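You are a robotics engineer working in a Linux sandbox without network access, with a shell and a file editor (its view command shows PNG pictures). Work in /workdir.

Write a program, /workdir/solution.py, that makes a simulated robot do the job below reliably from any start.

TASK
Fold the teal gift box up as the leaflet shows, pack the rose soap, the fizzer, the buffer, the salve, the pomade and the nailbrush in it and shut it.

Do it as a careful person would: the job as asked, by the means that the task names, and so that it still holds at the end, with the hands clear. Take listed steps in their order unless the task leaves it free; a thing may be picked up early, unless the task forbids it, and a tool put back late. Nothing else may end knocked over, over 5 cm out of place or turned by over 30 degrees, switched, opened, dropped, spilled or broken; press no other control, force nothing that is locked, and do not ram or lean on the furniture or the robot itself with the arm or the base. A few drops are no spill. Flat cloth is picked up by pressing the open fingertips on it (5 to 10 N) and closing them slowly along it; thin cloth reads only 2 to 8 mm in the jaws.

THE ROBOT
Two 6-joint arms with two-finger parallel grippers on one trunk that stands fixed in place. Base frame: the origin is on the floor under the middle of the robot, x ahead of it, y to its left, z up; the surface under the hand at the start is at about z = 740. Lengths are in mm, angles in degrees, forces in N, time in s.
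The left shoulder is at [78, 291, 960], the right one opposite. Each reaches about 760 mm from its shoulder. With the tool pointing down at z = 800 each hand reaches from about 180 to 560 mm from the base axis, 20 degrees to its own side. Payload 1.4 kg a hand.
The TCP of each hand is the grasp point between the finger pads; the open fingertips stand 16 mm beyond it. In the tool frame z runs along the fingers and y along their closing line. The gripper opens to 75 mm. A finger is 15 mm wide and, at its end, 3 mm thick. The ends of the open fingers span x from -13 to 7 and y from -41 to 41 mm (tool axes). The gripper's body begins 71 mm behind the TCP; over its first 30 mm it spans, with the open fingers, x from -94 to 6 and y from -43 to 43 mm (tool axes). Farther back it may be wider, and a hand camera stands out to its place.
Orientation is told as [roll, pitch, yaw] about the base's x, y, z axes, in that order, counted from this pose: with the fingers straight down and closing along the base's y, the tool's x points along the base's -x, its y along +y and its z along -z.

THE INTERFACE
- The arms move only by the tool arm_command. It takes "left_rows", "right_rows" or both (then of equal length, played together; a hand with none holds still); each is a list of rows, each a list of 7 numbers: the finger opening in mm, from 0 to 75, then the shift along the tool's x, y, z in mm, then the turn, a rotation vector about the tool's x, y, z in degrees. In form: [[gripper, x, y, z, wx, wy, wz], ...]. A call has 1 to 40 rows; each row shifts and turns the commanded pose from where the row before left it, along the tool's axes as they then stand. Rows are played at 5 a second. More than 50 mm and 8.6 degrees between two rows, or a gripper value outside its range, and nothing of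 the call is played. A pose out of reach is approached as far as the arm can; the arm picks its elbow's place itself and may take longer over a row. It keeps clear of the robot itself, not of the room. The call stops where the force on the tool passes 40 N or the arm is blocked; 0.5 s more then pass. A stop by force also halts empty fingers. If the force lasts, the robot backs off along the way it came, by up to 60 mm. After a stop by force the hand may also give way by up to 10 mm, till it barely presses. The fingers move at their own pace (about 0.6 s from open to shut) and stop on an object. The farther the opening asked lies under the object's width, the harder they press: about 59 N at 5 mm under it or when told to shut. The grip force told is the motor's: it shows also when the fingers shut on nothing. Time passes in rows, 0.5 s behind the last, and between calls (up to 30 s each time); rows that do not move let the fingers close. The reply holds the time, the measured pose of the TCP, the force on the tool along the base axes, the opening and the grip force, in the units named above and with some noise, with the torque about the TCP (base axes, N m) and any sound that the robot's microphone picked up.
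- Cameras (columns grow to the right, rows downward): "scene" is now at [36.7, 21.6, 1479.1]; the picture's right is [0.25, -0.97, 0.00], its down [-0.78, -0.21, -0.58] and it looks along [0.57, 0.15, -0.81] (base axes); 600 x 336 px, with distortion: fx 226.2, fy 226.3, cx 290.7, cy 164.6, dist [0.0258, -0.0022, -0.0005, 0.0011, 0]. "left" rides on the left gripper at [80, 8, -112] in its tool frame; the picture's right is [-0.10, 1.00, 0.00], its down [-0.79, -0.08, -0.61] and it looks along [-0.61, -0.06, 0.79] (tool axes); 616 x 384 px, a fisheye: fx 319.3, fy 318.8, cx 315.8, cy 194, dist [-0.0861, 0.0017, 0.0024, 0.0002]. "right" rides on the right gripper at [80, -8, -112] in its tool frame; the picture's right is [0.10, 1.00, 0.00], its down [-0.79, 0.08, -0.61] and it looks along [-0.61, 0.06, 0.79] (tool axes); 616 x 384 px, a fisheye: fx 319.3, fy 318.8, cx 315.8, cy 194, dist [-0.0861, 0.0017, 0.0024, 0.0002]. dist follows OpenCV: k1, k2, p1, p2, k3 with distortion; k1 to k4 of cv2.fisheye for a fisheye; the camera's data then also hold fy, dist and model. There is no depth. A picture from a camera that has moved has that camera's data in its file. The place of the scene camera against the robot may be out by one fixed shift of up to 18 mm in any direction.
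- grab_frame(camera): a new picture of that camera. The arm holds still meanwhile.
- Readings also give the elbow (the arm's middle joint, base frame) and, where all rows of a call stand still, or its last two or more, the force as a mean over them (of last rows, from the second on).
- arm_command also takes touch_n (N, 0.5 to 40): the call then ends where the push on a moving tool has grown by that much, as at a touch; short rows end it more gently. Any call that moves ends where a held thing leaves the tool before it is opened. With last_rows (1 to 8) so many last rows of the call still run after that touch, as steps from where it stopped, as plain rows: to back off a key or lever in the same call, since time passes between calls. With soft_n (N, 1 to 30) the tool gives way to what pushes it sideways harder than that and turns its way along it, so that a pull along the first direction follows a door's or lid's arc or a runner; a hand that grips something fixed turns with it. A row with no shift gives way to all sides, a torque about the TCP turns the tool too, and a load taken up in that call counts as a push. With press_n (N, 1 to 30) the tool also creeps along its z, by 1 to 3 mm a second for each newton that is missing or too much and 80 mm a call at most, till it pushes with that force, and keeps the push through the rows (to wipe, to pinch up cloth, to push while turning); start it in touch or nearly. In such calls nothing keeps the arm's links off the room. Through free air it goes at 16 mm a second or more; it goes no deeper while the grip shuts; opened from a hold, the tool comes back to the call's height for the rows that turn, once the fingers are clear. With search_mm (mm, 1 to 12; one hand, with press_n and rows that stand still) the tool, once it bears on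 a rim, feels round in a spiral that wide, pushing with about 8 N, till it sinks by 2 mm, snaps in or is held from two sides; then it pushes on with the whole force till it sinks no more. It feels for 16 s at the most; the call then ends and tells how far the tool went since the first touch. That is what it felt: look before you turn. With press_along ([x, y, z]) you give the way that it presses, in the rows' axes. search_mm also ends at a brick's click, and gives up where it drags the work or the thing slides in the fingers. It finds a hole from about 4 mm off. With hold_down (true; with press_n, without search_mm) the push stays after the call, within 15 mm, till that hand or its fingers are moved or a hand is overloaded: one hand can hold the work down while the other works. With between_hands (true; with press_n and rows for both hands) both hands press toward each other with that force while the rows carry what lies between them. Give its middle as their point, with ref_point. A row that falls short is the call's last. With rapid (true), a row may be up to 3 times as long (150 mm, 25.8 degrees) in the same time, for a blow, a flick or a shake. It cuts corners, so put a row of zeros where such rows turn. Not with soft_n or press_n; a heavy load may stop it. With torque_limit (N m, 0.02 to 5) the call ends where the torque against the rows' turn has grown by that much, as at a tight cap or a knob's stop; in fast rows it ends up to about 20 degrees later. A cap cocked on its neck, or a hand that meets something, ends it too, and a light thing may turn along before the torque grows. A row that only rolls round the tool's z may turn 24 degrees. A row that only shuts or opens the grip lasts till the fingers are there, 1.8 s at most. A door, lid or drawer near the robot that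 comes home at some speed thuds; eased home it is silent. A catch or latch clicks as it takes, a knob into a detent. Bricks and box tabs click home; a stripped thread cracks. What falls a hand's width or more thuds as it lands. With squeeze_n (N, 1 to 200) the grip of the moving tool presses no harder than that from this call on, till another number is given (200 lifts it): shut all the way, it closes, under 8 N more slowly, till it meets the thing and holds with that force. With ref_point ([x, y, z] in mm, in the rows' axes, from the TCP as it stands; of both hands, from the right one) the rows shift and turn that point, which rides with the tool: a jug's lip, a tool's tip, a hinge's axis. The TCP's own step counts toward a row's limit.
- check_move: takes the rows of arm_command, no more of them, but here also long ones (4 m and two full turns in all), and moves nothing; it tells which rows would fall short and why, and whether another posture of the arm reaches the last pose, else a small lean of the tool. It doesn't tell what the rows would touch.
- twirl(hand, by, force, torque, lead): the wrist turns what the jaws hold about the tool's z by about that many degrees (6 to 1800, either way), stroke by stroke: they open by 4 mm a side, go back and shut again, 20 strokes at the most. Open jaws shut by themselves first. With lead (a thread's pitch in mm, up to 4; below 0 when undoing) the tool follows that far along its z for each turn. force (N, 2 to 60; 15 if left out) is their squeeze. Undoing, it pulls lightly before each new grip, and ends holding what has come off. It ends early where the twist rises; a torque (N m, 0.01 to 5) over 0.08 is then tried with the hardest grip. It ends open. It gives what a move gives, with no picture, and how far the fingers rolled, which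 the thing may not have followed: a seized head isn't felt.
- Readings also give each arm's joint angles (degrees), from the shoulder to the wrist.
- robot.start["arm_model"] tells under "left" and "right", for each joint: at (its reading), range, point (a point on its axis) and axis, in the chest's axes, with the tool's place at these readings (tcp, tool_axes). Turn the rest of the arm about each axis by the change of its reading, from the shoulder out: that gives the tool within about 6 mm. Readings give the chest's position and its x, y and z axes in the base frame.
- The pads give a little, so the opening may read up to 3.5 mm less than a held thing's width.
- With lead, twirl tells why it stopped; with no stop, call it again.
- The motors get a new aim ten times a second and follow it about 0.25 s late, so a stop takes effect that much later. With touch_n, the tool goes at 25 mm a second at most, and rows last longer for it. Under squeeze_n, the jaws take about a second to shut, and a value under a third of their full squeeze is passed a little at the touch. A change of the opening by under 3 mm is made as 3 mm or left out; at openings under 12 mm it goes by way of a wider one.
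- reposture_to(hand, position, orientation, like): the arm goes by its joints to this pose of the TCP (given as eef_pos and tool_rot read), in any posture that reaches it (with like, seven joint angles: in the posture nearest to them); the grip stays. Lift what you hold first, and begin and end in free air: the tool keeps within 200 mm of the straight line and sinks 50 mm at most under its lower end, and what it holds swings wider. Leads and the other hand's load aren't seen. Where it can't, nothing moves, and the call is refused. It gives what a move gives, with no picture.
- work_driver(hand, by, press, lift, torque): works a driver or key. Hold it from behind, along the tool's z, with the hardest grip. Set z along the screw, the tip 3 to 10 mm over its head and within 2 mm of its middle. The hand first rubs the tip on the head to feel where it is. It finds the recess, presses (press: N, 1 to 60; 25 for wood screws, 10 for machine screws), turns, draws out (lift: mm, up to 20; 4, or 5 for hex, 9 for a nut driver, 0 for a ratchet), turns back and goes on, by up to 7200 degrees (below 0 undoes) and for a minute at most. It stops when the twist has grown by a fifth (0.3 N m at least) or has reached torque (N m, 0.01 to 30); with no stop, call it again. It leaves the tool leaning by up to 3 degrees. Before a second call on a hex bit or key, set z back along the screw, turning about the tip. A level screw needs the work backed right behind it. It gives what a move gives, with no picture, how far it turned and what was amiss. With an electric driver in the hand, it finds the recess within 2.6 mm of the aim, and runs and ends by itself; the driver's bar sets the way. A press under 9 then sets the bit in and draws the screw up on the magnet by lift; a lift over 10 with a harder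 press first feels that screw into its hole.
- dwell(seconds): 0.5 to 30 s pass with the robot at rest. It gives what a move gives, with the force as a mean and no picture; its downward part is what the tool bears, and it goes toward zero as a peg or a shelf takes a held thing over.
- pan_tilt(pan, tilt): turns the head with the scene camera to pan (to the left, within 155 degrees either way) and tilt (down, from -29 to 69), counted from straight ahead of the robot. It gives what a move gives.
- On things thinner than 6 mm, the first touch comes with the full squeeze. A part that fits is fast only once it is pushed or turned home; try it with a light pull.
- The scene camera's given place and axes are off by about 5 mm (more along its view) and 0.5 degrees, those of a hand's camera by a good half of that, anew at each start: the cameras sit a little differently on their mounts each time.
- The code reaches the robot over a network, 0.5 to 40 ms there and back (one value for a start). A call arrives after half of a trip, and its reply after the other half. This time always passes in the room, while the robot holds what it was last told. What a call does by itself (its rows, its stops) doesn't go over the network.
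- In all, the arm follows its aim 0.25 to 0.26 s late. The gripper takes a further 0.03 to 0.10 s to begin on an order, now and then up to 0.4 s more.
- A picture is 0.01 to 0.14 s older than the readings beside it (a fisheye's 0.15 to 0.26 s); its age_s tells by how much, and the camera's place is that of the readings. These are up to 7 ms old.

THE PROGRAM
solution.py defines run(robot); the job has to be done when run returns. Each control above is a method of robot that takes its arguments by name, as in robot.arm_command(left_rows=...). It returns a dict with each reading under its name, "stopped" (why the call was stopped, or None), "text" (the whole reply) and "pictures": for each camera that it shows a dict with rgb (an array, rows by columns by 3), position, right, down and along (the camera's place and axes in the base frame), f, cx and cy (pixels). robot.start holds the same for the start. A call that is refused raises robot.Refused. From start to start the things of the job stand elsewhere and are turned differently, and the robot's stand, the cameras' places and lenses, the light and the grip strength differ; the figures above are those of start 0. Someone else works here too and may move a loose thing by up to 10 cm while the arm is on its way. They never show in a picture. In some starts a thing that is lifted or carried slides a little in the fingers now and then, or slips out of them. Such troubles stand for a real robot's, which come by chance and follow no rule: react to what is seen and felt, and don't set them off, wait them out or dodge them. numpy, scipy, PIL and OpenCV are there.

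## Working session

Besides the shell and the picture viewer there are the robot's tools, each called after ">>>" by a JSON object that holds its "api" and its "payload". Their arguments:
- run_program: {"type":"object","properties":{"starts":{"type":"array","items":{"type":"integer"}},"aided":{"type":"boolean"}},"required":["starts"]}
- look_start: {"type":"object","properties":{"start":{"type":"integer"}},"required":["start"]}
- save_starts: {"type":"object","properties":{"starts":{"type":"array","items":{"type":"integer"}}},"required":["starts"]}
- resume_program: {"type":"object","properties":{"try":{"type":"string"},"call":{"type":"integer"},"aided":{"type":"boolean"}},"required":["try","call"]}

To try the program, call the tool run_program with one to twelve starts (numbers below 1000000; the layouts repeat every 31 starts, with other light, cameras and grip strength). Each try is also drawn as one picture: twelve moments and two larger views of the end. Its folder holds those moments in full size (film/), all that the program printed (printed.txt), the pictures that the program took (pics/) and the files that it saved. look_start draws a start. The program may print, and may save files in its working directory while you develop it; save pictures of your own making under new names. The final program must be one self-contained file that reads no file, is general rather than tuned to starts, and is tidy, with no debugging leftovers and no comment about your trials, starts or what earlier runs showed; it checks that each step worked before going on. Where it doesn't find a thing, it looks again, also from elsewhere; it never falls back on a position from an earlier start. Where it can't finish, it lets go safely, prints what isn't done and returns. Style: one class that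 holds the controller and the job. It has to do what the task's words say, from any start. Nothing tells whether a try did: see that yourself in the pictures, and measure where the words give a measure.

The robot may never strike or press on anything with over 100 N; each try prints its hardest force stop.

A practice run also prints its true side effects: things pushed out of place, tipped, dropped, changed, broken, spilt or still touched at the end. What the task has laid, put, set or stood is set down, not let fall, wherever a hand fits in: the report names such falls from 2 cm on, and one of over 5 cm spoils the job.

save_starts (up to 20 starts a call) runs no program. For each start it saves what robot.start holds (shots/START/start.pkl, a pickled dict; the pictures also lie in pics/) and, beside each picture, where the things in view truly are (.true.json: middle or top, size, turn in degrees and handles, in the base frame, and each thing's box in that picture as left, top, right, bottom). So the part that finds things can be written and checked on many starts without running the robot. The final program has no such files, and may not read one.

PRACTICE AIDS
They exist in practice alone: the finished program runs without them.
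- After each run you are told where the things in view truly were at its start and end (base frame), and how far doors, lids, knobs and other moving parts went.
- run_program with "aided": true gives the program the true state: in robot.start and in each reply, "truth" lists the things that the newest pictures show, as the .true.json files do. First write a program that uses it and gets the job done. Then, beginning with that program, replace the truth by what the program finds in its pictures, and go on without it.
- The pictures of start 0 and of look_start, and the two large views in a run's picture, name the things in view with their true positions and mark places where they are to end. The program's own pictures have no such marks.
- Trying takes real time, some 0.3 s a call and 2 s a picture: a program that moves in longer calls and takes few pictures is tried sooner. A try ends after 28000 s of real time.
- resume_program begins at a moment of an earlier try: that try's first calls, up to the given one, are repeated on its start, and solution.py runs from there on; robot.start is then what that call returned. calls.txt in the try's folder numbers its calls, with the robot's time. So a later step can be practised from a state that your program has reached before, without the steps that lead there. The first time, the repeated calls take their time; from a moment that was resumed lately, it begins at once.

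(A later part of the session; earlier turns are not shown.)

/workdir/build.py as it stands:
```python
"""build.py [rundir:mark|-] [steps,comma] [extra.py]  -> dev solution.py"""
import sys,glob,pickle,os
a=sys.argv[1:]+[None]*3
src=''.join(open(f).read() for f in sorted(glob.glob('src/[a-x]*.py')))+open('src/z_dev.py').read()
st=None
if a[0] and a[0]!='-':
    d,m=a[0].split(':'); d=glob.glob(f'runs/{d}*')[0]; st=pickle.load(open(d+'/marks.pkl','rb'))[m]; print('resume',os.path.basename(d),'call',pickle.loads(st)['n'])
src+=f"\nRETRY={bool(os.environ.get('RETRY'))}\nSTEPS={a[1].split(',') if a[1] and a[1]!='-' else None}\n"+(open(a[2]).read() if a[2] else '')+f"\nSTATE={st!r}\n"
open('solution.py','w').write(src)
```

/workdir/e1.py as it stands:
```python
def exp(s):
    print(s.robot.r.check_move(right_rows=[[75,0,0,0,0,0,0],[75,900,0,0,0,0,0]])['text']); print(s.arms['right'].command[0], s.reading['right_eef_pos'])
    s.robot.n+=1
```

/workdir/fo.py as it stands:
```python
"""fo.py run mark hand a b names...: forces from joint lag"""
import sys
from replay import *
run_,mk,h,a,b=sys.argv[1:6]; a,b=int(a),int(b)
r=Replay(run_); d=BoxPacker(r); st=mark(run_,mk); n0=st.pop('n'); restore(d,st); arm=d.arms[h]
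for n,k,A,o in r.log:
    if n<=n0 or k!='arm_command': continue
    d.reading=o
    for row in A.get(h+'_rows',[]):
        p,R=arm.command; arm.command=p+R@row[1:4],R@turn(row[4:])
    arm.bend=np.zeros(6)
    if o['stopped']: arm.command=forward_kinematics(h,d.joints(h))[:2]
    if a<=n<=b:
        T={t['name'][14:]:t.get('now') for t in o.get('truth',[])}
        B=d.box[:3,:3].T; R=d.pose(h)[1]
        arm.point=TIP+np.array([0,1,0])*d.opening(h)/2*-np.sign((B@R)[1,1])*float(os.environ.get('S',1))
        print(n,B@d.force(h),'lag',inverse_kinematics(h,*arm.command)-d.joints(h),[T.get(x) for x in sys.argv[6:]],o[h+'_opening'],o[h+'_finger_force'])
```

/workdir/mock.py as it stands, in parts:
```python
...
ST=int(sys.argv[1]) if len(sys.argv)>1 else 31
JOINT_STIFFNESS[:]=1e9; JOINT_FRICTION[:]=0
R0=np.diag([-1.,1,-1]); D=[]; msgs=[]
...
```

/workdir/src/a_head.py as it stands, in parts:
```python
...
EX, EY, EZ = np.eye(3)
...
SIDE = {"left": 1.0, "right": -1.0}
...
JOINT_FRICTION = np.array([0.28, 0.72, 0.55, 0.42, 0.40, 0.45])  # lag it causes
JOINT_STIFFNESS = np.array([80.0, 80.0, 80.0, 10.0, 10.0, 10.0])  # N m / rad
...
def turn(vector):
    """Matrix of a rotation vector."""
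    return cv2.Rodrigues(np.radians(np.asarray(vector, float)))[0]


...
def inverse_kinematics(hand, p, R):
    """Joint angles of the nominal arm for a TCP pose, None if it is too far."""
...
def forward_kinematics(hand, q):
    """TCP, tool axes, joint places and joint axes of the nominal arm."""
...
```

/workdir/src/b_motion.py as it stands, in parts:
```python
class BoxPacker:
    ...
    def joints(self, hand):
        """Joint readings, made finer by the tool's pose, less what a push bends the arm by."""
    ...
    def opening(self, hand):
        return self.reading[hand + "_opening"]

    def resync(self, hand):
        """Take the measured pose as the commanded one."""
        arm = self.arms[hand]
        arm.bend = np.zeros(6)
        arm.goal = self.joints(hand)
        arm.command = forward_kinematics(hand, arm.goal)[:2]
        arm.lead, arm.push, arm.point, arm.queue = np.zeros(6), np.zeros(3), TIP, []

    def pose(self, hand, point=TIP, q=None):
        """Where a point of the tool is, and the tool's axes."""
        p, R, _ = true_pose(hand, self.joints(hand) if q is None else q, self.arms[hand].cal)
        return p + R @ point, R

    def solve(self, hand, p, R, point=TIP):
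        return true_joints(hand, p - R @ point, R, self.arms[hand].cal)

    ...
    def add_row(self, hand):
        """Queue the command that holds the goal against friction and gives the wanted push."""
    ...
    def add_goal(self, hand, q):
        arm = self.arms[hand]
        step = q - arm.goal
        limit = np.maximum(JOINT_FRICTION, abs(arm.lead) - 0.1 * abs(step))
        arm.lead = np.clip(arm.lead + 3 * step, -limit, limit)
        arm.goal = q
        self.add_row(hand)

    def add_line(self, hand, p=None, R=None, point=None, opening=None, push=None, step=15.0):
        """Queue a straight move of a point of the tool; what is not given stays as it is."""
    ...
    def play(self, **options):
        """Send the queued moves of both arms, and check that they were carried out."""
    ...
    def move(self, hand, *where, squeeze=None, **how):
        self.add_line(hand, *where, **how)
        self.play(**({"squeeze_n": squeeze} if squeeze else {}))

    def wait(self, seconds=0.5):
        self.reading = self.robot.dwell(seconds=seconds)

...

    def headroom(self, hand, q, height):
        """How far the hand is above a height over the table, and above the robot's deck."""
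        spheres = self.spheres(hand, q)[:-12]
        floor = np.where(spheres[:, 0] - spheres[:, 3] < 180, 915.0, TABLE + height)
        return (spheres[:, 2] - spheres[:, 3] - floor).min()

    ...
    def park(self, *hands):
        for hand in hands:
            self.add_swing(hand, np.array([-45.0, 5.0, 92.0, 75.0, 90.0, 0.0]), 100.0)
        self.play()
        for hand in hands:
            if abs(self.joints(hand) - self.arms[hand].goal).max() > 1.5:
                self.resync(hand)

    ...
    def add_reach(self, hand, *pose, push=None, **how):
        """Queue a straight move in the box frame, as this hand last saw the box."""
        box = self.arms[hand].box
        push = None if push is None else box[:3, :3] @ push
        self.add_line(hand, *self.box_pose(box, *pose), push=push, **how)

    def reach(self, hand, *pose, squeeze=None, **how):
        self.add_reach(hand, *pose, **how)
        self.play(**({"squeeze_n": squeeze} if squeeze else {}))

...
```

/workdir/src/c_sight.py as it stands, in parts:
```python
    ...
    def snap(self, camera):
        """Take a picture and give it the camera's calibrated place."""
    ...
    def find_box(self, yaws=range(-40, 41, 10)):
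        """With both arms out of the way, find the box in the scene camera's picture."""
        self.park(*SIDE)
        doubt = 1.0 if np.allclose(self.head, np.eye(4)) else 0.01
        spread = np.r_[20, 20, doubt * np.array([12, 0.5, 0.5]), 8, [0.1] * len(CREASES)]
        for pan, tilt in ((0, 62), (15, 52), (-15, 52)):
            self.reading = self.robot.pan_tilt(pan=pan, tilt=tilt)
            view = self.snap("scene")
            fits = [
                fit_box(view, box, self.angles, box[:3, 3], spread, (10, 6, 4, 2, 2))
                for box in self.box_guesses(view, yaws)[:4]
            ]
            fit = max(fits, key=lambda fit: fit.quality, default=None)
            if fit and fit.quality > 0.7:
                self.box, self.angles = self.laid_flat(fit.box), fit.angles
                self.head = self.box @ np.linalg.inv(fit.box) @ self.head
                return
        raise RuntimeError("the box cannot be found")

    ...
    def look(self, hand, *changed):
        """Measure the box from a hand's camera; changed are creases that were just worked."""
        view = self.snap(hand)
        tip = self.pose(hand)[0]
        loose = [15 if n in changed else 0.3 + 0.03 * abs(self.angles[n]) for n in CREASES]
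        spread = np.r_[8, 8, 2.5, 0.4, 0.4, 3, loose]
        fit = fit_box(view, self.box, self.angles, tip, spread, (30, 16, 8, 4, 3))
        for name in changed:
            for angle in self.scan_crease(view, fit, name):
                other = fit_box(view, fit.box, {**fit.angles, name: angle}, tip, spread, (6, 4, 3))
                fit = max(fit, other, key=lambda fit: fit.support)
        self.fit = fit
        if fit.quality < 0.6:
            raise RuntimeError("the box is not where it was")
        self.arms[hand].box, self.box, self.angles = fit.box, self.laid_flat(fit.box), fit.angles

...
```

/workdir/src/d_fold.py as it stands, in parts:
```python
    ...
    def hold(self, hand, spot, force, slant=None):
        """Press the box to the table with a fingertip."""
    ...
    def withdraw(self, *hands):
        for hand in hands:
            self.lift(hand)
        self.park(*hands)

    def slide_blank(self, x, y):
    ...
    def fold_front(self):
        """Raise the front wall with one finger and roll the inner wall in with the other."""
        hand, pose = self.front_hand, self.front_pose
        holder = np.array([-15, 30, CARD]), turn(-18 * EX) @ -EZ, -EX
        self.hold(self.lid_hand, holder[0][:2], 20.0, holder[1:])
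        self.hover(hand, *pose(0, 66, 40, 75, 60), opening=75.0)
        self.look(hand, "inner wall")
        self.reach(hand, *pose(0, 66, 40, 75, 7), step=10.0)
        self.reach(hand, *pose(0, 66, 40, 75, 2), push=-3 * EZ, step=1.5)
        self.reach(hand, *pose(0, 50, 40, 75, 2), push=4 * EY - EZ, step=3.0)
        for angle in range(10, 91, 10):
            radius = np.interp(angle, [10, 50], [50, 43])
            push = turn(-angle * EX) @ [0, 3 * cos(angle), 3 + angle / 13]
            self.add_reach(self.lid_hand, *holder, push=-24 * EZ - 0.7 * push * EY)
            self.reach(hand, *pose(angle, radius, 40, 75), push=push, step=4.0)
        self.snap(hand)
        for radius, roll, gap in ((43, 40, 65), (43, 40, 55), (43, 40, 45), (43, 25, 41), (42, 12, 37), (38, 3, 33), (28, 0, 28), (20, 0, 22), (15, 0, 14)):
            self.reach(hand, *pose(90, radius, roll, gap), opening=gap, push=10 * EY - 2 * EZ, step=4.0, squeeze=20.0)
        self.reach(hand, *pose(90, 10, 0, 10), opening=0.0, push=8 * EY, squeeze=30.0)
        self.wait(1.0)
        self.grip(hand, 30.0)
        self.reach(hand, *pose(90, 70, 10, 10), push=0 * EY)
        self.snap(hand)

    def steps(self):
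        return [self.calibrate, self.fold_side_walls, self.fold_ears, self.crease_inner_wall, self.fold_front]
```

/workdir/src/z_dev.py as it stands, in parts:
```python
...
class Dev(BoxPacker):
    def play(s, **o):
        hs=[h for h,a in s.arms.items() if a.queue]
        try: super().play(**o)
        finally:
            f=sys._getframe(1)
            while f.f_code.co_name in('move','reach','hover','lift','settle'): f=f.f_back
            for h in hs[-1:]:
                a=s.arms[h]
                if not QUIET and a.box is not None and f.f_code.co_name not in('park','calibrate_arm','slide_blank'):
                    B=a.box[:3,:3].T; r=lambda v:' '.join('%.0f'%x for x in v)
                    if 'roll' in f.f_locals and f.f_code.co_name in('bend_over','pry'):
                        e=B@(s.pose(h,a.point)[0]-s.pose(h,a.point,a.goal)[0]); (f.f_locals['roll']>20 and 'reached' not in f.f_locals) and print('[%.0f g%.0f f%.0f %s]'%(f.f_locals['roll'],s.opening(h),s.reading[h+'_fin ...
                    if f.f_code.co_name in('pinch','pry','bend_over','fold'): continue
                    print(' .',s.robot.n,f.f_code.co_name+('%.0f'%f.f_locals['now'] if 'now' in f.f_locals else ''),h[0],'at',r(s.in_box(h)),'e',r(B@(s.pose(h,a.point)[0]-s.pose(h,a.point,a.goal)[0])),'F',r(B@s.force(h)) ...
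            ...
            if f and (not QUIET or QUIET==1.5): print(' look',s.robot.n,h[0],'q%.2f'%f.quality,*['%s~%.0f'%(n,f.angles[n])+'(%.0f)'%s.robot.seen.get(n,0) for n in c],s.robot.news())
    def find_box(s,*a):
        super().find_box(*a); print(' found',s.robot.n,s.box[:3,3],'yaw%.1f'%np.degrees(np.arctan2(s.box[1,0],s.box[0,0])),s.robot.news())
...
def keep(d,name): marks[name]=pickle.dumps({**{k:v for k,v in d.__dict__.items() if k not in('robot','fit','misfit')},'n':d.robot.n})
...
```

>>> {"api": "resume_program", "payload": {"try": "045_start31", "call": 442, "aided": true}}

```text
start 31: the program ran to its end; ended at 975 s after 28 calls; force stops 0; side effects: gift is still touched; picture: runs/047_start31/film.png
truly, at the start (base frame, mm): teal gift box middle [359.0, 27.0, 741.0], turned -3.0 degrees; rose soap middle [613.0, -288.0, 750.0], turned -164.0 degrees; teal gift box inside top [359.0, 28.0, 743.0], turned -3.0 degrees; fizzer middle [375.0, -283.0, 750.0], turned 110.0 degrees; buffer middle [538.0, 491.0, 750.0], turned -153.0 degrees; salve middle [450.0, -396.0, 749.0], turned -7.0 degrees; pomade middle [365.0, 473.0, 749.0], turned -169.0 degrees; nailbrush middle [549.0, 362.0, 750.0], turned -120.0 degrees; teal gift box lid flap middle [375.0, 330.0, 741.0], turned to 0.0 degrees (shut 90.0, open 0.0); teal gift box left lid wing middle [260.0, 243.0, 741.0], turned to 0.0 degrees (shut 90.0, open 0.0); teal gift box lid middle [370.0, 234.0, 741.0], turned to 0.0 degrees (shut 90.0, open 0.0); teal gift box inner wall middle [351.0, -135.0, 741.0], turned to -0.0 degrees (shut 90.0, open 0.0); teal gift box wall top middle [352.0, -107.0, 741.0], turned to -0.0 degrees (shut 90.0, open 0.0); teal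 gift box left back ear middle [244.0, 139.0, 741.0], turned to 0.0 degrees (shut 90.0, open 0.0); teal gift box right lid wing middle [481.0, 231.0, 741.0], turned to 0.0 degrees (shut 90.0, open 0.0); teal gift box front wall middle [354.0, -79.0, 741.0], turned to -0.0 degrees (shut 90.0, open 0.0)
truly, at the end (base frame, mm): teal gift box middle [380.0, 5.0, 741.0], turned -5.0 degrees; rose soap middle [613.0, -288.0, 750.0], turned -164.0 degrees; teal gift box inside top [380.0, 7.0, 743.0], turned -5.0 degrees; fizzer middle [378.0, -337.0, 750.0], turned 90.0 degrees; buffer middle [538.0, 491.0, 750.0], turned -153.0 degrees; salve middle [450.0, -396.0, 749.0], turned -7.0 degrees; pomade middle [365.0, 473.0, 749.0], turned -169.0 degrees; nailbrush middle [549.0, 362.0, 750.0], turned -120.0 degrees; teal gift box back wall middle [390.0, 111.0, 741.0], turned to 0.0 degrees (shut 90.0, open 0.0); teal gift box left back ear middle [310.0, 99.0, 772.0], turned to 72.8 degrees (shut 90.0, open 0.0); teal gift box left side middle [277.0, 15.0, 765.0], turned to 73.7 degrees (shut 90.0, open 0.0); teal gift box right side middle [482.0, -4.0, 765.0], turned to 74.1 degrees (shut 90.0, open 0.0); teal gift box inner wall middle [369.0, -107.0, 797.0], turned to 79.9 degrees (shut 90.0, open 0.0); teal gift box right front ear middle [447.0, -87.0, 773.0], turned to 75.9 degrees (shut 90.0, open 0.0); teal gift box right back ear middle [465.0, 83.0, 772.0], turned to 75.3 degrees (shut 90.0, open 0.0); teal gift box front wall middle [370.0, -95.0, 757.0], turned to 38.5 degrees (shut 90.0, open 0.0)
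truly, parts that move: teal gift box lid flap turns from 90 (shut) to 0 (open) degrees: 0 at the start, 0 to 0.1 on the way, 0.1 at the end; teal gift box left lid wing turns from 90 (shut) to 0 (open) degrees: 0 at the start, 0 to 0.1 on the way, 0.1 at the end; teal gift box lid turns from 90 (shut) to 0 (open) degrees: 0 at the start, 0 to 0 on the way, 0 at the end; teal gift box inner wall turns from 90 (shut) to 0 (open) degrees: -0 at the start, -0 to 90.3 on the way, 79.9 at the end; teal gift box wall top turns from 90 (shut) to 0 (open) degrees: -0 at the start, -0 to 2.7 on the way, 1.3 at the end; teal gift box left back ear turns from 90 (shut) to 0 (open) degrees: 0 at the start, 0 to 72.8 on the way, 72.8 at the end; teal gift box right lid wing turns from 90 (shut) to 0 (open) degrees: 0 at the start, 0 to 0 on the way, 0 at the end; teal gift box front wall turns from 90 (shut) to 0 (open) degrees: -0 at the start, -0 to 82.4 on the way, 38.5 at the end
== fold_front from call 442 t=929
 . 443 hold l at -7 36 96 e 2 -0 -0 F -0 -1 -1 g0/0 f0 box=379,6,y-5,t0 near back ear=73 far back ear=75 near wall=78 far wall=78 near front ear=72 far front ear=76
 look 445 l q0.92 
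 . 446 hold l at -17 32 5 e -2 2 2 F -0 -2 -24 g0/0 f0 
 . 447 fold_front r at -1 -122 84 e -1 -3 0 F -0 3 -2 g75/75 f0 inner wall=79
 look 449 r q0.72 inner wall~80(79) 
 . 450 fold_front r at 1 -152 8 e 1 -4 1 F -0 4 -4 g75/75 f0 
 . 451 fold_front r at -1 -153 3 e -1 -5 1 F -1 3 -7 g75/75 f0 
 . 452 fold_front r at 3 -137 3 e 3 -6 1 F -0 7 -4 g75/75 f0 
 . 453 fold_front r at 4 -136 12 e 4 -5 4 F -0 6 1 g75/75 f1 front wall=10
 . 454 fold_front r at 4 -134 20 e 4 -6 4 F -0 7 0 g75/75 f1 front wall=18
 . 455 fold_front r at 3 -131 26 e 3 -8 3 F -0 8 -0 g75/75 f0 rim=2 front wall=25
 . 456 fold_front r at 3 -121 38 e 3 -5 9 F 0 9 -2 g75/75 f1 front wall=42
 . 457 fold_front r at 4 -100 54 e 4 11 20 F 0 7 -2 g75/75 f0 front wall=70 far front ear=83 near wall=74 near front ear=83
 . 458 fold_front r at 5 -86 59 e 5 19 21 F -0 5 -0 g75/75 f0 front wall=82 far front ear=88 near front ear=88
 . 459 fold_front r at 5 -70 66 e 5 28 25 F -0 3 -0 g75/75 f0 inner wall=90 front wall=67 far front ear=82
 . 460 fold_front r at 9 -58 72 e 9 33 28 F -0 2 -0 g75/75 f0 inner wall=80 front wall=38 far front ear=76
 . 461 fold_front r at 8 -46 72 e 8 37 27 F -0 2 -1 g75/75 f0 
 . 464 fold_front r at 5 -49 64 e 5 35 19 F 0 1 -0 g66/65 f0 
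 . 465 fold_front r at 2 -50 63 e 2 33 18 F 0 0 1 g57/55 f0 near front ear=72
 . 466 fold_front r at 3 -52 62 e 3 31 18 F 0 1 0 g46/45 f0 
 . 467 fold_front r at 9 -39 63 e 9 44 19 F -1 1 -2 g42/41 f0 
 . 468 fold_front r at 13 -28 58 e 13 55 14 F -1 1 -1 g36/37 f0 far wall=74
 . 469 fold_front r at 13 -25 55 e 13 58 15 F -2 -2 -5 g33/33 f0 
  !! 470 right hand out of reach, approached as far as the arm can: row 2 (row 2: the arm would meet the other arm; short by 4.0 mm and 1.0 degrees)
 . 470 fold_front r at 14 -4 59 e 0 0 0 F -0 0 -0 g28/28 f0 
FAILED 470 RuntimeError('an arm fell short of its way') [('fold_front', 1098), ('reach', 634), ('play', 1134), ('play', 556)]
last {'box': array([379.,   6.,  -5.,   0.]), 'near back ear': 73, 'far back ear': 75, 'near wall': 74, 'far wall': 74, 'near front ear': 72, 'far front ear': 76, 'inner wall': 80, 'front wall': 38, 'rim': 2}
```

```bash
cd /workdir && python3 - <<'E'
p='src/d_fold.py'; s=open(p).read()
a=s.index("        for angle in range(10, 91, 10):"); b=s.index("        self.snap(hand)\n        for radius")
s=s[:a]+'''        for angle, radius in ((10, 50), (20, 50), (30, 50), (40, 50), (45, 38), (60, 36), (75, 36), (90, 36)):
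            push = turn(-angle * EX) @ [0, 2 * (radius > 45), 3]
            self.reach(hand, *pose(angle, radius, 40, 75), push=push, step=4.0)
'''+s[b:]
s=s.replace("((43, 40, 65), (43, 40, 55), (43, 40, 45), (43, 25, 41), (42, 12, 37), (38, 3, 33), (28, 0, 28), (20, 0, 22), (15, 0, 14))","((38, 40, 62), (38, 40, 50), (38, 30, 43), (38, 18, 38), (36, 6, 34), (28, 0, 28), (20, 0, 22), (15, 0, 14))")
s=s.replace("push=10 * EY - 2 * EZ, step=4.0, squeeze=20.0","push=3 * EY - 2 * EZ, step=4.0, squeeze=20.0").replace("opening=0.0, push=8 * EY, squeeze=30.0","opening=0.0, push=3 * EY, squeeze=30.0")
s=s.replace("        self.hold(self.lid_hand, holder[0]","        self.park(*SIDE)\n        self.hold(self.lid_hand, holder[0]")
open(p,'w').write(s)
p='src/b_motion.py'; s=open(p).read()
s=s.replace('''        for hand in hands:
            if abs(self.joints(hand) - self.arms[hand].goal).max() > 1.5:
                self.resync(hand)
''','''        for hand in hands:
            self.feel_command(hand)
''')
s=s.replace('''    def pose(self, hand''','''    def feel_command(self, hand):
        """After a stop, find the exact command again: moving joints trail it by their friction."""
        arm = self.arms[hand]
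        if arm.doubtful:
            arm.doubtful = False
            errors, goal = [], arm.goal
            for way in (1, -1):
                self.add_goal(hand, goal + (way + 1) * JOINT_FRICTION * [1, -1, 1, -1, 1, 1])
                self.play()
                trail = inverse_kinematics(hand, *arm.command) - self.joints(hand)
                errors.append(trail)
            print("feel", *errors)
            q = inverse_kinematics(hand, *arm.command) - np.mean(errors, 0)
            arm.command = forward_kinematics(hand, q)[:2]

    def pose(self, hand''',1)
s=s.replace('''        arm.bend = np.zeros(6)
        arm.goal''','''        arm.bend, arm.doubtful = np.zeros(6), True
        arm.goal''')
s=s.replace('''                    self.add_row(hand)

    def grip''','''                    arm.doubtful = True
                    self.add_row(hand)

    def grip''')
open(p,'w').write(s)
E
sed -i 's/JOINT_FRICTION\[:\]=0$/JOINT_FRICTION[:]=1e-6/' mock.py
python3 build.py 045:fold_front exp,fold_front e1.py
```

```text
resume 045_start31 call 442
```

>>> {"api": "resume_program", "payload": {"try": "045_start31", "call": 442, "aided": true}}

```text
start 31: the program ran to its end; ended at 986 s after 40 calls; force stops 0; side effects: gift is still touched; picture: runs/048_start31/film.png
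truly, at the start (base frame, mm): teal gift box middle [359.0, 27.0, 741.0], turned -3.0 degrees; rose soap middle [613.0, -288.0, 750.0], turned -164.0 degrees; teal gift box inside top [359.0, 28.0, 743.0], turned -3.0 degrees; fizzer middle [375.0, -283.0, 750.0], turned 110.0 degrees; buffer middle [538.0, 491.0, 750.0], turned -153.0 degrees; salve middle [450.0, -396.0, 749.0], turned -7.0 degrees; pomade middle [365.0, 473.0, 749.0], turned -169.0 degrees; nailbrush middle [549.0, 362.0, 750.0], turned -120.0 degrees; teal gift box lid flap middle [375.0, 330.0, 741.0], turned to 0.0 degrees (shut 90.0, open 0.0); teal gift box left lid wing middle [260.0, 243.0, 741.0], turned to 0.0 degrees (shut 90.0, open 0.0); teal gift box lid middle [370.0, 234.0, 741.0], turned to 0.0 degrees (shut 90.0, open 0.0); teal gift box inner wall middle [351.0, -135.0, 741.0], turned to -0.0 degrees (shut 90.0, open 0.0); teal gift box wall top middle [352.0, -107.0, 741.0], turned to -0.0 degrees (shut 90.0, open 0.0); teal gift box left back ear middle [244.0, 139.0, 741.0], turned to 0.0 degrees (shut 90.0, open 0.0); teal gift box right lid wing middle [481.0, 231.0, 741.0], turned to 0.0 degrees (shut 90.0, open 0.0); teal gift box front wall middle [354.0, -79.0, 741.0], turned to -0.0 degrees (shut 90.0, open 0.0)
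truly, at the end (base frame, mm): teal gift box middle [380.0, 11.0, 741.0], turned -5.0 degrees; rose soap middle [613.0, -288.0, 750.0], turned -164.0 degrees; teal gift box inside top [381.0, 13.0, 743.0], turned -5.0 degrees; fizzer middle [378.0, -337.0, 750.0], turned 90.0 degrees; buffer middle [538.0, 491.0, 750.0], turned -153.0 degrees; salve middle [450.0, -396.0, 749.0], turned -7.0 degrees; pomade middle [365.0, 473.0, 749.0], turned -169.0 degrees; nailbrush middle [549.0, 362.0, 750.0], turned -120.0 degrees; teal gift box inner wall middle [369.0, -117.0, 784.0], turned to 79.7 degrees (shut 90.0, open 0.0); teal gift box back wall middle [390.0, 117.0, 741.0], turned to 0.0 degrees (shut 90.0, open 0.0); teal gift box left back ear middle [311.0, 104.0, 772.0], turned to 72.7 degrees (shut 90.0, open 0.0); teal gift box wall top middle [369.0, -119.0, 759.0], turned to 4.2 degrees (shut 90.0, open 0.0); teal gift box front wall middle [371.0, -93.0, 749.0], turned to 18.8 degrees (shut 90.0, open 0.0); teal gift box left front ear middle [297.0, -69.0, 772.0], turned to 71.9 degrees (shut 90.0, open 0.0); teal gift box left side middle [278.0, 21.0, 765.0], turned to 75.2 degrees (shut 90.0, open 0.0); teal gift box right front ear middle [447.0, -80.0, 772.0], turned to 75.9 degrees (shut 90.0, open 0.0)
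truly, parts that move: teal gift box lid flap turns from 90 (shut) to 0 (open) degrees: 0 at the start, 0 to 0.1 on the way, 0.1 at the end; teal gift box left lid wing turns from 90 (shut) to 0 (open) degrees: 0 at the start, 0 to 0.1 on the way, 0.1 at the end; teal gift box lid turns from 90 (shut) to 0 (open) degrees: 0 at the start, 0 to 0 on the way, 0 at the end; teal gift box inner wall turns from 90 (shut) to 0 (open) degrees: -0 at the start, -0 to 84.6 on the way, 79.7 at the end; teal gift box wall top turns from 90 (shut) to 0 (open) degrees: -0 at the start, -0 to 17.2 on the way, 4.2 at the end; teal gift box left back ear turns from 90 (shut) to 0 (open) degrees: 0 at the start, 0 to 72.8 on the way, 72.7 at the end; teal gift box right lid wing turns from 90 (shut) to 0 (open) degrees: 0 at the start, 0 to 0 on the way, 0 at the end; teal gift box front wall turns from 90 (shut) to 0 (open) degrees: -0 at the start, -0 to 40.2 on the way, 18.8 at the end
and r at -73 -525 263 e -2 -1 6 F 0 -0 -3 g75/75 f0 
 . 448 feel_command r at -72 -525 258 e -1 -0 4 F -0 0 -1 g75/75 f0 
feel [ 0.6  0.4  0.6 -0.4  0.4  0.5] [ 0.   1.5 -0.6  0.4 -0.   0.2]
 . 449 hold l at -10 36 93 e -1 0 -3 F -0 -1 1 g0/0 f0 near back ear=73 near wall=78 far back ear=75 far wall=78 near front ear=72 far front ear=76
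 look 451 l q0.93 
 . 452 hold l at -19 31 5 e -4 1 2 F -0 -1 -23 g0/0 f0 
 . 453 fold_front r at -0 -120 81 e -0 -1 -3 F -1 2 -1 g75/75 f0 inner wall=79
 look 455 r q0.71 inner wall~80(79) 
 . 456 fold_front r at -2 -149 6 e -2 -2 -1 F -0 2 -3 g75/75 f0 
 . 457 fold_front r at -4 -150 2 e -3 -2 0 F -0 3 -7 g75/75 f0 
 . 458 fold_front r at 1 -135 2 e 2 -4 0 F -0 7 -6 g75/75 f0 
 . 459 fold_front r at 1 -135 8 e 2 -4 -0 F -0 4 0 g75/75 f1 front wall=8
 . 460 fold_front r at 2 -134 14 e 2 -5 -3 F -0 4 1 g75/75 f0 front wall=14
 . 461 fold_front r at 1 -131 22 e 1 -5 -3 F -0 5 0 g75/75 f0 front wall=23
 . 462 fold_front r at 1 -127 31 e 1 -6 -2 F -0 5 -0 g75/75 f0 front wall=32
 . 463 fold_front r at 1 -128 26 e 1 -19 -1 F -0 10 -5 g75/75 f0 front wall=27
 . 464 fold_front r at 1 -128 26 e 1 -27 -6 F -1 11 -5 g75/75 f0 
 . 465 fold_front r at 1 -126 30 e 1 -33 -6 F -1 12 -5 g75/75 f1 front wall=30
 . 466 fold_front r at 2 -125 29 e 2 -42 -8 F -1 15 -9 g75/75 f0 
 . 469 fold_front r at 1 -124 29 e 1 -40 -11 F -0 14 -7 g64/62 f5 box=380,8,y-5,t0 front wall=28
 . 470 fold_front r at 2 -126 20 e 2 -43 -20 F -1 14 -5 g50/50 f4 box=380,10,y-5,t0 front wall=19
 . 471 fold_front r at 2 -123 25 e 2 -40 -14 F -2 11 -6 g44/43 f4 front wall=26
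 . 472 fold_front r at 1 -119 32 e 1 -36 -7 F -1 9 -5 g38/38 f4 front wall=34
 . 473 fold_front r at 1 -116 37 e 1 -33 -1 F -1 8 -4 g34/34 f5 front wall=40
 . 474 fold_front r at 1 -119 33 e 1 -36 4 F -1 8 -4 g29/28 f4 front wall=36
 . 475 fold_front r at 1 -124 25 e 1 -40 4 F -2 9 -7 g23/22 f5 rim=2 front wall=27
 . 476 fold_front r at 1 -126 18 e 1 -43 1 F -2 9 -6 g15/14 f8 inner wall=85 rim=5 front wall=18
 . 477 fold_front r at 1 -127 17 e 2 -44 5 F -2 9 -7 g10/0 f21 inner wall=83 rim=12 front wall=16
 . 479 grip r at 1 -118 15 e 1 -35 4 F -1 8 -6 g30/30 f4 inner wall=78 rim=5
 . 480 fold_front r at -2 -90 71 e -2 -7 -0 F 0 1 0 g30/30 f0 inner wall=85 front wall=20 near wall=75
== end 482
last {'box': array([380.,  10.,  -5.,   0.]), 'near back ear': 73, 'near wall': 75, 'far back ear': 75, 'far wall': 78, 'near front ear': 72, 'far front ear': 76, 'inner wall': 80, 'front wall': 20, 'rim': 5}
```

```bash
cd /workdir && head -c 1300 runs/048_start31/printed.txt; grep -n "check" runs/048_start31/calls.txt; sed -n 440,446p runs/048_start31/calls.txt | cut -c1-120
```

```text
== exp from call 442 t=929
right hand would fall short: row 2 (row 2: the arm would meet the robot's body; short by 710.0 mm and 0.0 degrees; no clear posture reaches the last pose from here)
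[ 252.9 -498.7  986.8] [253.0, -498.8, 986.8]
== fold_front from call 443 t=929
 . 445 feel_command l at -124 502 277 e -0 1 1 F 0 0 -1 g50/50 f0 box=379,6,y-5,t0
 . 446 feel_command l at -123 503 272 e 0 0 -2 F -0 -0 1 g50/50 f0 
feel [ 0.6 -0.8  0.8 -0.5  0.6  0.3] [-0.1  0.4 -0.6  0.4 -0.1 -0.3]
 . 447 feel_command r at -73 -525 263 e -2 -1 6 F 0 -0 -3 g75/75 f0 
 . 448 feel_command r at -72 -525 258 e -1 -0 4 F -0 0 -1 g75/75 f0 
feel [ 0.6  0.4  0.6 -0.4  0.4  0.5] [ 0.   1.5 -0.6  0.4 -0.   0.2]
 . 449 hold l at -10 36 93 e -1 0 -3 F -0 -1 1 g0/0 f0 near back ear=73 near wall=78 far back ear=75 far wall=78 near front ear=72 far front ear=76
 look 451 l q0.93 
 . 452 hold l at -19 31 5 e -4 1 2 F -0 -1 -23 g0/0 f0 
 . 453 fold_front r at -0 -120 81 e -0 -1 -3 F -1 2 -1 g75/75 f0 inner wall=79
 look 455 r q0.71 inner wall~80(79) 
 . 456 fold_front r at -2 -149 6 e -2 -2 -1 F -0 2 -3 g75/75 f0 
 . 457 fold_front r at -4 -150 2 e -3 -2 0 F -0 3 -7 g75/75 f0 
 . 458 fold_front r at 1 -135 2 e 2 -4 0 F -0 7 -6 g75/75 f0 
 . 459 fold_front r at 1 -135 8 e 2 -4 -0 F -0 4 0 g75/75 f1 front wall443:443 929.1 s check_move
440 921.9 s dwell
441 921.9 s grab_frame
442 929.1 s arm_command
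443 929.1 s check_move
444 930.2 s arm_command
445 931.0 s arm_command
446 931.7 s arm_command
```

```bash
cd /workdir && python3 - <<'E'
p='src/d_fold.py'; s=open(p).read()
a=s.index("        for angle, radius in ((10, 50)"); b=s.index("        self.snap(hand)\n        for radius")
s=s[:a]+'''        for angle in range(10, 61, 10):
            self.add_reach(hand, *pose(angle, 52, 40, 75), push=turn(-angle * EX) @ [0, 2, 3], step=4.0)
        self.play()
        self.add_reach(hand, *pose(30, 75, 40, 75), push=0 * EZ, step=6.0)
        self.reach(hand, *pose(8, 62, 50, 75), step=6.0)
        for angle, roll in ((12, 50), (30, 50), (45, 50), (60, 45), (75, 40), (90, 40)):
            self.reach(hand, *pose(angle, 36, roll, 75), push=turn(-angle * EX) @ [0, 0, 2.5], step=4.0)
'''+s[b:]
open(p,'w').write(s)
p='src/b_motion.py'; s=open(p).read()
s=s.replace('''            print("feel", *errors)
''','').replace('''                trail = inverse_kinematics(hand, *arm.command) - self.joints(hand)
                errors.append(trail)
''','''                trails.append(inverse_kinematics(hand, *arm.command) - self.joints(hand))
''').replace("errors, goal = []","trails, goal = []").replace("np.mean(errors, 0)","np.mean(trails, 0)")
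open(p,'w').write(s)
p='src/c_sight.py'; s=open(p).read()
s=s.replace('''just worked."""
''','''just worked."""
        self.feel_command(hand)
''')
open(p,'w').write(s)
p='src/z_dev.py'; s=open(p).read()
s=s.replace("not in('park',","not in('park','feel_command',")
open(p,'w').write(s)
E
python3 build.py 045:fold_front fold_front; python3 mock.py
```

```text
resume 045_start31 call 442
call 12 {'right box': (-6, 17, 'inner wall')} ['fold_front:1108']
call 13 {'right box': (2, 17, 'inner wall')} ['fold_front:1110']
call 15 {'right box': (6, 27, 'inner wall')} ['fold_front:1112']
call 16 {'right box': (-2, 27, 'inner wall')} ['fold_front:1112']
call 17 {'right box': (-2, 33, 'inner wall')} ['fold_front:1112']
call 18 {'right box': (4, 33, 'inner wall')} ['fold_front:1112']
calls 30 time 969 warnings 6
```

>>> {"api": "resume_program", "payload": {"try": "045_start31", "call": 442, "aided": true}}

```text
start 31: the program ran to its end; ended at 991 s after 39 calls; force stops 0; side effects: gift is still touched; gift front is still touched; gift roll is still touched; gift inner is still touched; picture: runs/049_start31/film.png
truly, at the start (base frame, mm): teal gift box middle [359.0, 27.0, 741.0], turned -3.0 degrees; rose soap middle [613.0, -288.0, 750.0], turned -164.0 degrees; teal gift box inside top [359.0, 28.0, 743.0], turned -3.0 degrees; fizzer middle [375.0, -283.0, 750.0], turned 110.0 degrees; buffer middle [538.0, 491.0, 750.0], turned -153.0 degrees; salve middle [450.0, -396.0, 749.0], turned -7.0 degrees; pomade middle [365.0, 473.0, 749.0], turned -169.0 degrees; nailbrush middle [549.0, 362.0, 750.0], turned -120.0 degrees; teal gift box lid flap middle [375.0, 330.0, 741.0], turned to 0.0 degrees (shut 90.0, open 0.0); teal gift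 box left lid wing middle [260.0, 243.0, 741.0], turned to 0.0 degrees (shut 90.0, open 0.0); teal gift box lid middle [370.0, 234.0, 741.0], turned to 0.0 degrees (shut 90.0, open 0.0); teal gift box inner wall middle [351.0, -135.0, 741.0], turned to -0.0 degrees (shut 90.0, open 0.0); teal gift box wall top middle [352.0, -107.0, 741.0], turned to -0.0 degrees (shut 90.0, open 0.0); teal gift box left back ear middle [244.0, 139.0, 741.0], turned to 0.0 degrees (shut 90.0, open 0.0); teal gift box right lid wing middle [481.0, 231.0, 741.0], turned to 0.0 degrees (shut 90.0, open 0.0); teal gift box front wall middle [354.0, -79.0, 741.0], turned to -0.0 degrees (shut 90.0, open 0.0)
truly, at the end (base frame, mm): teal gift box middle [380.0, 7.0, 750.0], turned -5.0 degrees; rose soap middle [613.0, -288.0, 750.0], turned -164.0 degrees; teal gift box inside top [380.0, 9.0, 751.0], turned -5.0 degrees; fizzer middle [378.0, -337.0, 750.0], turned 90.0 degrees; buffer middle [538.0, 491.0, 750.0], turned -153.0 degrees; salve middle [450.0, -396.0, 749.0], turned -7.0 degrees; pomade middle [365.0, 473.0, 749.0], turned -169.0 degrees; nailbrush middle [549.0, 362.0, 750.0], turned -120.0 degrees; teal gift box inner wall middle [373.0, -67.0, 814.0], turned to 99.9 degrees (shut 90.0, open 0.0); teal gift box wall top middle [371.0, -90.0, 808.0], turned to 1.6 degrees (shut 90.0, open 0.0); teal gift box front wall middle [371.0, -82.0, 782.0], turned to 66.0 degrees (shut 90.0, open 0.0); teal gift box left front ear middle [300.0, -63.0, 788.0], turned to 85.8 degrees (shut 90.0, open 0.0); teal gift box back wall middle [389.0, 112.0, 741.0], turned to 5.9 degrees (shut 90.0, open 0.0); teal gift box right front ear middle [445.0, -76.0, 788.0], turned to 86.2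 degrees (shut 90.0, open 0.0); teal gift box left back ear middle [312.0, 102.0, 770.0], turned to 72.8 degrees (shut 90.0, open 0.0); teal gift box left side middle [279.0, 19.0, 774.0], turned to 77.9 degrees (shut 90.0, open 0.0)
truly, parts that move: teal gift box lid flap turns from 90 (shut) to 0 (open) degrees: 0 at the start, 0 to 0.1 on the way, 0.1 at the end; teal gift box left lid wing turns from 90 (shut) to 0 (open) degrees: 0 at the start, 0 to 0.1 on the way, 0.1 at the end; teal gift box lid turns from 90 (shut) to 0 (open) degrees: 0 at the start, 0 to 0 on the way, 0 at the end; teal gift box inner wall turns from 90 (shut) to 0 (open) degrees: -0 at the start, -0 to 99.9 on the way, 99.9 at the end; teal gift box wall top turns from 90 (shut) to 0 (open) degrees: -0 at the start, -3.3 to 1.8 on the way, 1.6 at the end; teal gift box left back ear turns from 90 (shut) to 0 (open) degrees: 0 at the start, 0 to 72.8 on the way, 72.8 at the end; teal gift box right lid wing turns from 90 (shut) to 0 (open) degrees: 0 at the start, 0 to 0 on the way, 0 at the end; teal gift box front wall turns from 90 (shut) to 0 (open) degrees: -0 at the start, -0 to 87.2 on the way, 66 at the end
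8 near front ear=72 far front ear=76
 look 450 l q0.93 
 . 451 hold l at -18 31 5 e -3 1 2 F -0 -1 -24 g0/0 f0 
 . 452 fold_front r at -0 -120 81 e -0 -1 -3 F -0 2 -1 g75/75 f0 inner wall=79
 look 454 r q0.75 inner wall~80(79) 
 . 455 fold_front r at -1 -149 6 e -1 -2 -1 F -0 3 -3 g75/75 f0 
 . 456 fold_front r at -3 -150 2 e -3 -2 0 F -0 3 -7 g75/75 f0 
 . 457 fold_front r at 1 -136 2 e 1 -5 -0 F -0 7 -6 g75/75 f0 
 . 458 fold_front r at 0 -115 46 e 0 -6 1 F -0 6 -3 g75/75 f0 rim=2 front wall=50 near front ear=75 near wall=75
 . 459 fold_front r at -2 -144 8 e -2 -1 -1 F 0 0 0 g75/75 f0 front wall=22 near front ear=72
 . 460 fold_front r at 1 -117 13 e 1 0 6 F 0 4 -3 g75/75 f0 front wall=25
 . 461 fold_front r at 1 -112 21 e 1 2 3 F 0 2 0 g75/75 f0 front wall=36
 . 462 fold_front r at 1 -109 25 e 1 -1 -1 F -0 2 1 g75/75 f0 front wall=41
 . 463 fold_front r at 1 -107 27 e 1 -6 -5 F -1 3 1 g75/75 f0 front wall=46
 . 464 fold_front r at 1 -103 30 e 1 -11 -6 F -1 5 -1 g75/75 f1 front wall=52 near front ear=75 near wall=73
 . 465 fold_front r at 0 -97 31 e 0 -14 -6 F -0 6 -2 g75/75 f0 front wall=62 far front ear=80 near front ear=79
 . 468 fold_front r at 0 -93 33 e 0 -10 -7 F -0 5 -1 g64/62 f2 front wall=67 near front ear=81
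 . 469 fold_front r at 0 -93 31 e 0 -10 -9 F -0 5 -0 g53/50 f2 front wall=65
 . 470 fold_front r at -0 -94 30 e -0 -11 -10 F -1 5 -2 g47/43 f17 inner wall=98 rim=-2 front wall=61 near front ear=79
 . 471 fold_front r at -0 -87 33 e -0 -3 -7 F -1 3 -1 g47/38 f16 front wall=72 near front ear=94 far front ear=94
 . 472 fold_front r at -0 -79 33 e -0 4 -4 F -0 1 -1 g47/34 f17 front wall=82 near front ear=109 far front ear=109 near wall=75
 . 473 fold_front r at 0 -74 33 e 0 9 4 F 0 1 -4 g47/28 f17 front wall=87 near front ear=116 far front ear=116 near wall=78
 . 474 fold_front r at 1 -73 33 e 1 10 12 F 0 2 -10 g47/22 f16 
 . 475 fold_front r at 1 -69 33 e 1 14 17 F 0 2 -12 g47/14 f16 
 . 476 fold_front r at 2 -69 33 e 2 15 22 F 0 2 -12 g47/0 f28 front wall=85 near front ear=114 far front ear=114
 . 478 grip r at 1 -69 33 e 1 15 22 F 0 2 -12 g47/30 f19 inner wall=99
 . 479 fold_front r at 1 -77 51 e 1 6 -20 F 0 -3 10 g47/30 f19 box=380,7,y-5,t6 rim=2 front wall=66 near front ear=86 back wall=6 far front ear=86
== end 481
last {'box': array([380.,   7.,  -5.,   6.]), 'near back ear': 73, 'near wall': 78, 'far back ear': 75, 'far wall': 78, 'near front ear': 86, 'far front ear': 86, 'inner wall': 99, 'rim': 2, 'front wall': 66, 'back wall': 6}
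```

```bash
cd /workdir && python3 - <<'E'
p='src/b_motion.py'; s=open(p).read()
s=s.replace('''    def headroom(self''','''    def insist(self, hand, limit, tolerance=2.5):
        """Push harder, up to a limit, until the tool is at its goal.  Tells if it got there."""
        arm = self.arms[hand]
        for last in (False, False, False, False, True):
            miss = self.pose(hand, arm.point, arm.goal)[0] - self.pose(hand, arm.point)[0]
            if last or np.linalg.norm(miss) < tolerance:
                return np.linalg.norm(miss) < tolerance
            p, R, places, axes = forward_kinematics(hand, arm.goal)
            levers = np.cross(axes, p + R @ arm.point - places)
            push = arm.push + np.linalg.solve(levers.T / JOINT_STIFFNESS @ levers, 1000 * miss)
            self.move(hand, push=push * min(1.0, limit / np.linalg.norm(push)), step=3.0)

    def headroom(self''')
open(p,'w').write(s)
p='src/d_fold.py'; s=open(p).read()
a=s.index("        for angle, roll in ((12, 50)"); b=s.index("    def steps")
s=s[:a]+'''        for angle, roll in ((12, 50), (30, 50), (45, 50), (60, 48), (75, 45), (90, 42)):
            self.add_reach(hand, *pose(angle, 38, roll, 75), push=turn(-angle * EX) @ [0, 0, 2 + angle / 30], step=4.0)
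        self.play()
        self.insist(hand, 12.0)
        self.snap(hand)
        self.roll_in()

    def roll_in(self):
        hand, pose = self.front_hand, self.front_pose
        for radius, roll, gap in ((38, 42, 62), (38, 42, 48), (38, 30, 43), (38, 18, 38), (36, 6, 34), (28, 0, 28), (20, 0, 22), (15, 0, 14)):
            self.reach(hand, *pose(90, radius, roll, gap), opening=gap, step=4.0, squeeze=20.0)
            self.wait()
        self.reach(hand, *pose(90, 10, 0, 10), opening=0.0, push=3 * EY, squeeze=30.0)
        self.wait(1.0)
        self.snap(hand)
        self.grip(hand, self.opening(hand) + 30)
        self.snap(hand)

'''+s[b:]
open(p,'w').write(s)
p='src/z_dev.py'; s=open(p).read()
s=s.replace("    def find_box(s","    def roll_in(s):\n        keep(s,'roll'); super().roll_in()\n    def find_box(s")
open(p,'w').write(s)
E
python3 build.py 045:fold_front fold_front; python3 mock.py | tail -1
```

```text
resume 045_start31 call 442
calls 24 time 968 warnings 3
```

>>> {"api": "resume_program", "payload": {"try": "045_start31", "call": 442, "aided": true}}

```text
start 31: the program ran to its end; ended at 997 s after 43 calls; force stops 0; side effects: gift is still touched; gift inner is still touched; picture: runs/050_start31/film.png
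truly, at the start (base frame, mm): teal gift box middle [359.0, 27.0, 741.0], turned -3.0 degrees; rose soap middle [613.0, -288.0, 750.0], turned -164.0 degrees; teal gift box inside top [359.0, 28.0, 743.0], turned -3.0 degrees; fizzer middle [375.0, -283.0, 750.0], turned 110.0 degrees; buffer middle [538.0, 491.0, 750.0], turned -153.0 degrees; salve middle [450.0, -396.0, 749.0], turned -7.0 degrees; pomade middle [365.0, 473.0, 749.0], turned -169.0 degrees; nailbrush middle [549.0, 362.0, 750.0], turned -120.0 degrees; teal gift box lid flap middle [375.0, 330.0, 741.0], turned to 0.0 degrees (shut 90.0, open 0.0); teal gift box left lid wing middle [260.0, 243.0, 741.0], turned to 0.0 degrees (shut 90.0, open 0.0); teal gift box lid middle [370.0, 234.0, 741.0], turned to 0.0 degrees (shut 90.0, open 0.0); teal gift box inner wall middle [351.0, -135.0, 741.0], turned to -0.0 degrees (shut 90.0, open 0.0); teal gift box wall top middle [352.0, -107.0, 741.0], turned to -0.0 degrees (shut 90.0, open 0.0); teal gift box left back ear middle [244.0, 139.0, 741.0], turned to 0.0 degrees (shut 90.0, open 0.0); teal gift box right lid wing middle [481.0, 231.0, 741.0], turned to 0.0 degrees (shut 90.0, open 0.0); teal gift box front wall middle [354.0, -79.0, 741.0], turned to -0.0 degrees (shut 90.0, open 0.0)
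truly, at the end (base frame, mm): teal gift box middle [380.0, 7.0, 741.0], turned -5.0 degrees; rose soap middle [613.0, -288.0, 750.0], turned -164.0 degrees; teal gift box inside top [380.0, 8.0, 743.0], turned -5.0 degrees; fizzer middle [378.0, -337.0, 750.0], turned 90.0 degrees; buffer middle [538.0, 491.0, 750.0], turned -153.0 degrees; salve middle [450.0, -396.0, 749.0], turned -7.0 degrees; nailbrush middle [549.0, 362.0, 750.0], turned -120.0 degrees; teal gift box inner wall middle [375.0, -46.0, 798.0], turned to 80.6 degrees (shut 90.0, open 0.0); teal gift box wall top middle [372.0, -71.0, 794.0], turned to 4.4 degrees (shut 90.0, open 0.0); teal gift box front wall middle [372.0, -73.0, 766.0], turned to 93.8 degrees (shut 90.0, open 0.0); teal gift box back wall middle [389.0, 112.0, 741.0], turned to 0.0 degrees (shut 90.0, open 0.0); teal gift box left back ear middle [312.0, 100.0, 771.0], turned to 72.8 degrees (shut 90.0, open 0.0); teal gift box right front ear middle [448.0, -69.0, 772.0], turned to 107.5 degrees (shut 90.0, open 0.0); teal gift box left front ear middle [299.0, -56.0, 772.0], turned to 107.6 degrees (shut 90.0, open 0.0); teal gift box left side middle [278.0, 16.0, 766.0], turned to 77.2 degrees (shut 90.0, open 0.0); teal gift box right back ear middle [463.0, 84.0, 771.0], turned to 75.3 degrees (shut 90.0, open 0.0)
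truly, parts that move: teal gift box lid flap turns from 90 (shut) to 0 (open) degrees: 0 at the start, 0 to 0.1 on the way, 0.1 at the end; teal gift box left lid wing turns from 90 (shut) to 0 (open) degrees: 0 at the start, 0 to 0.1 on the way, 0.1 at the end; teal gift box lid turns from 90 (shut) to 0 (open) degrees: 0 at the start, 0 to 0 on the way, 0 at the end; teal gift box inner wall turns from 90 (shut) to 0 (open) degrees: -0 at the start, -0 to 80.6 on the way, 80.6 at the end; teal gift box wall top turns from 90 (shut) to 0 (open) degrees: -0 at the start, -0.7 to 6.7 on the way, 4.4 at the end; teal gift box left back ear turns from 90 (shut) to 0 (open) degrees: 0 at the start, 0 to 72.8 on the way, 72.8 at the end; teal gift box right lid wing turns from 90 (shut) to 0 (open) degrees: 0 at the start, 0 to 0 on the way, 0 at the end; teal gift box front wall turns from 90 (shut) to 0 (open) degrees: -0 at the start, -0 to 94.7 on the way, 93.8 at the end
== fold_front from call 442 t=929
 . 448 hold l at -9 36 93 e 0 -0 -3 F -0 -1 0 g0/0 f0 box=379,6,y-5,t0 near back ear=73 near wall=78 far back ear=75 far wall=78 near front ear=72 far front ear=76
 look 450 l q0.93 
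 . 451 hold l at -18 31 5 e -3 1 2 F -0 -1 -24 g0/0 f0 
 . 452 fold_front r at -1 -120 81 e -1 -1 -3 F -0 2 -1 g75/75 f0 inner wall=79
 look 454 r q0.73 inner wall~80(79) 
 . 455 fold_front r at -2 -149 6 e -2 -2 -1 F -0 2 -3 g75/75 f0 
 . 456 fold_front r at -3 -150 2 e -3 -2 0 F -0 2 -6 g75/75 f0 
 . 457 fold_front r at 2 -135 2 e 3 -4 -0 F -0 7 -5 g75/75 f0 
 . 458 fold_front r at 2 -114 45 e 2 -5 -1 F -0 6 -2 g75/75 f0 front wall=51 near front ear=76 near wall=75
 . 459 fold_front r at -2 -144 8 e -2 -1 -1 F 1 0 0 g75/75 f0 front wall=22 near front ear=72
 . 460 fold_front r at 1 -83 40 e 1 0 1 F -1 5 -2 g75/75 f0 inner wall=74 front wall=88 far front ear=94 near front ear=95 near wall=73
 . 463 roll_in r at 1 -79 43 e 1 4 4 F 0 4 -0 g64/62 f0 inner wall=72 front wall=93 far front ear=100 near front ear=101
 . 465 roll_in r at 1 -78 44 e 1 5 4 F -0 4 -1 g50/48 f0 far front ear=102
 . 467 roll_in r at 1 -79 43 e 1 5 3 F -1 5 -4 g43/43 f1 far front ear=104 near front ear=104
 . 469 roll_in r at 1 -77 50 e 1 6 10 F -0 5 -8 g38/38 f0 rim=3 front wall=94 far front ear=106 near front ear=106 near wall=74
 . 471 roll_in r at 1 -76 56 e 1 7 19 F -0 5 -10 g34/34 f0 inner wall=74
 . 473 roll_in r at 2 -73 58 e 2 10 28 F -0 4 -13 g27/28 f0 far front ear=108 near front ear=108 rim=5
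 . 475 roll_in r at 2 -71 57 e 2 12 36 F 0 5 -18 g22/22 f2 inner wall=76 far front ear=109 near wall=76 near front ear=109
 . 477 roll_in r at 2 -71 57 e 2 12 41 F 0 5 -20 g14/14 f2 
 . 479 roll_in r at 2 -75 57 e 2 9 46 F -0 4 -22 g0/0 f9 rim=7
 . 483 grip r at 3 -62 58 e 3 21 46 F 0 3 -21 g30/30 f0 inner wall=80 rim=4 far front ear=108 near front ear=108
== end 485
last {'box': array([379.,   6.,  -5.,   0.]), 'near back ear': 73, 'near wall': 76, 'far back ear': 75, 'far wall': 78, 'near front ear': 108, 'far front ear': 108, 'inner wall': 80, 'front wall': 94, 'rim': 4}
```

```bash
cd /workdir
grep -n "wall" runs/036*/printed.txt | cut -c1-260 | head -24
```

```text
1:== fold_side_walls from call 121 t=260
2: look 124 r q0.94 far wall~-0(0) box=399,-98,y-1,t0
3:[30 g30 f0 0] look 134 r q0.94 far wall~6(6) box=399,-97,y-2,t0 far wall=6
4:[30 g41 f17 35][45 g41 f17 50][58 g41 f18 63] look 146 r q0.94 far wall~27(28) box=401,-98,y-2,t0 far wall=28
5:[30 g40 f12 62][45 g38 f12 78][58 g37 f14 92] look 158 r q0.95 far wall~47(46) box=403,-97,y-2,t0 far wall=46
6:[21 g44 f0 90][28 g41 f0 98][35 g37 f0 107][42 g32 f0 118][46 g30 f0 122][46 g30 f0 ] look 176 r q0.81 far wall~70(67) box=400,-97,y-2,t0 far wall=67
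8:[46 g18 f2 128 -0 -0][46 g19 f7 139 -8 -8] look 193 r q0.82 far wall~83(80) box=387,-95,y-3,t0 far wall=80 far back ear=0 far front ear=0
10:[42 g20 f1 124 0 -0][46 g16 f5 138 -7 -7][46 g16 f4 -10 -10] look 211 r q0.84 far wall~85(82) box=370,-93,y-5,t0 far wall=82 far front ear=-0 far back ear=-0
15: look 235 r q0.75 near wall~-1(0) 
16:[30 g45 f15 33][45 g45 f14 48][46 g45 f14 ] look 250 r q0.81 near wall~18(19) box=403,-103,y-6,t0 near wall=19
17:[30 g44 f14 51][45 g42 f13 68][50 g42 f12 73] look 265 r q0.81 near wall~34(35) box=387,-110,y-5,t0 near wall=35
18:[21 g36 f0 96][28 g33 f0 105][35 g29 f0 114][42 g27 f0 121][46 g25 f0 126][46 g25 f0 ] look 283 r q0.78 near wall~71(70) box=376,-112,y-3,t0 near wall=70
20:[42 g19 f1 116 0 0][42 g18 f0 135][42 g18 f0 ] look 301 r q0.71 near wall~82(80) box=397,-115,y-1,t0 near wall=80
22:[38 g17 f1 128 -26 -26][38 g18 f6 150 -39 -39] look 320 r q0.58 near wall~116(88) box=412,-122,y0,t0 near wall=88 near back ear=-26 near front ear=-26
23:FAILED 320 RuntimeError('the box is not where it was') [('fold_side_walls', 960), ('fold', 943), ('look', 1011), ('look', 715)]
24:last {'box': array([ 412., -122.,    0.,    0.]), 'far wall': 82, 'far front ear': 0, 'far back ear': 0, 'near wall': 88, 'near back ear': -26, 'near front ear': -26}
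```

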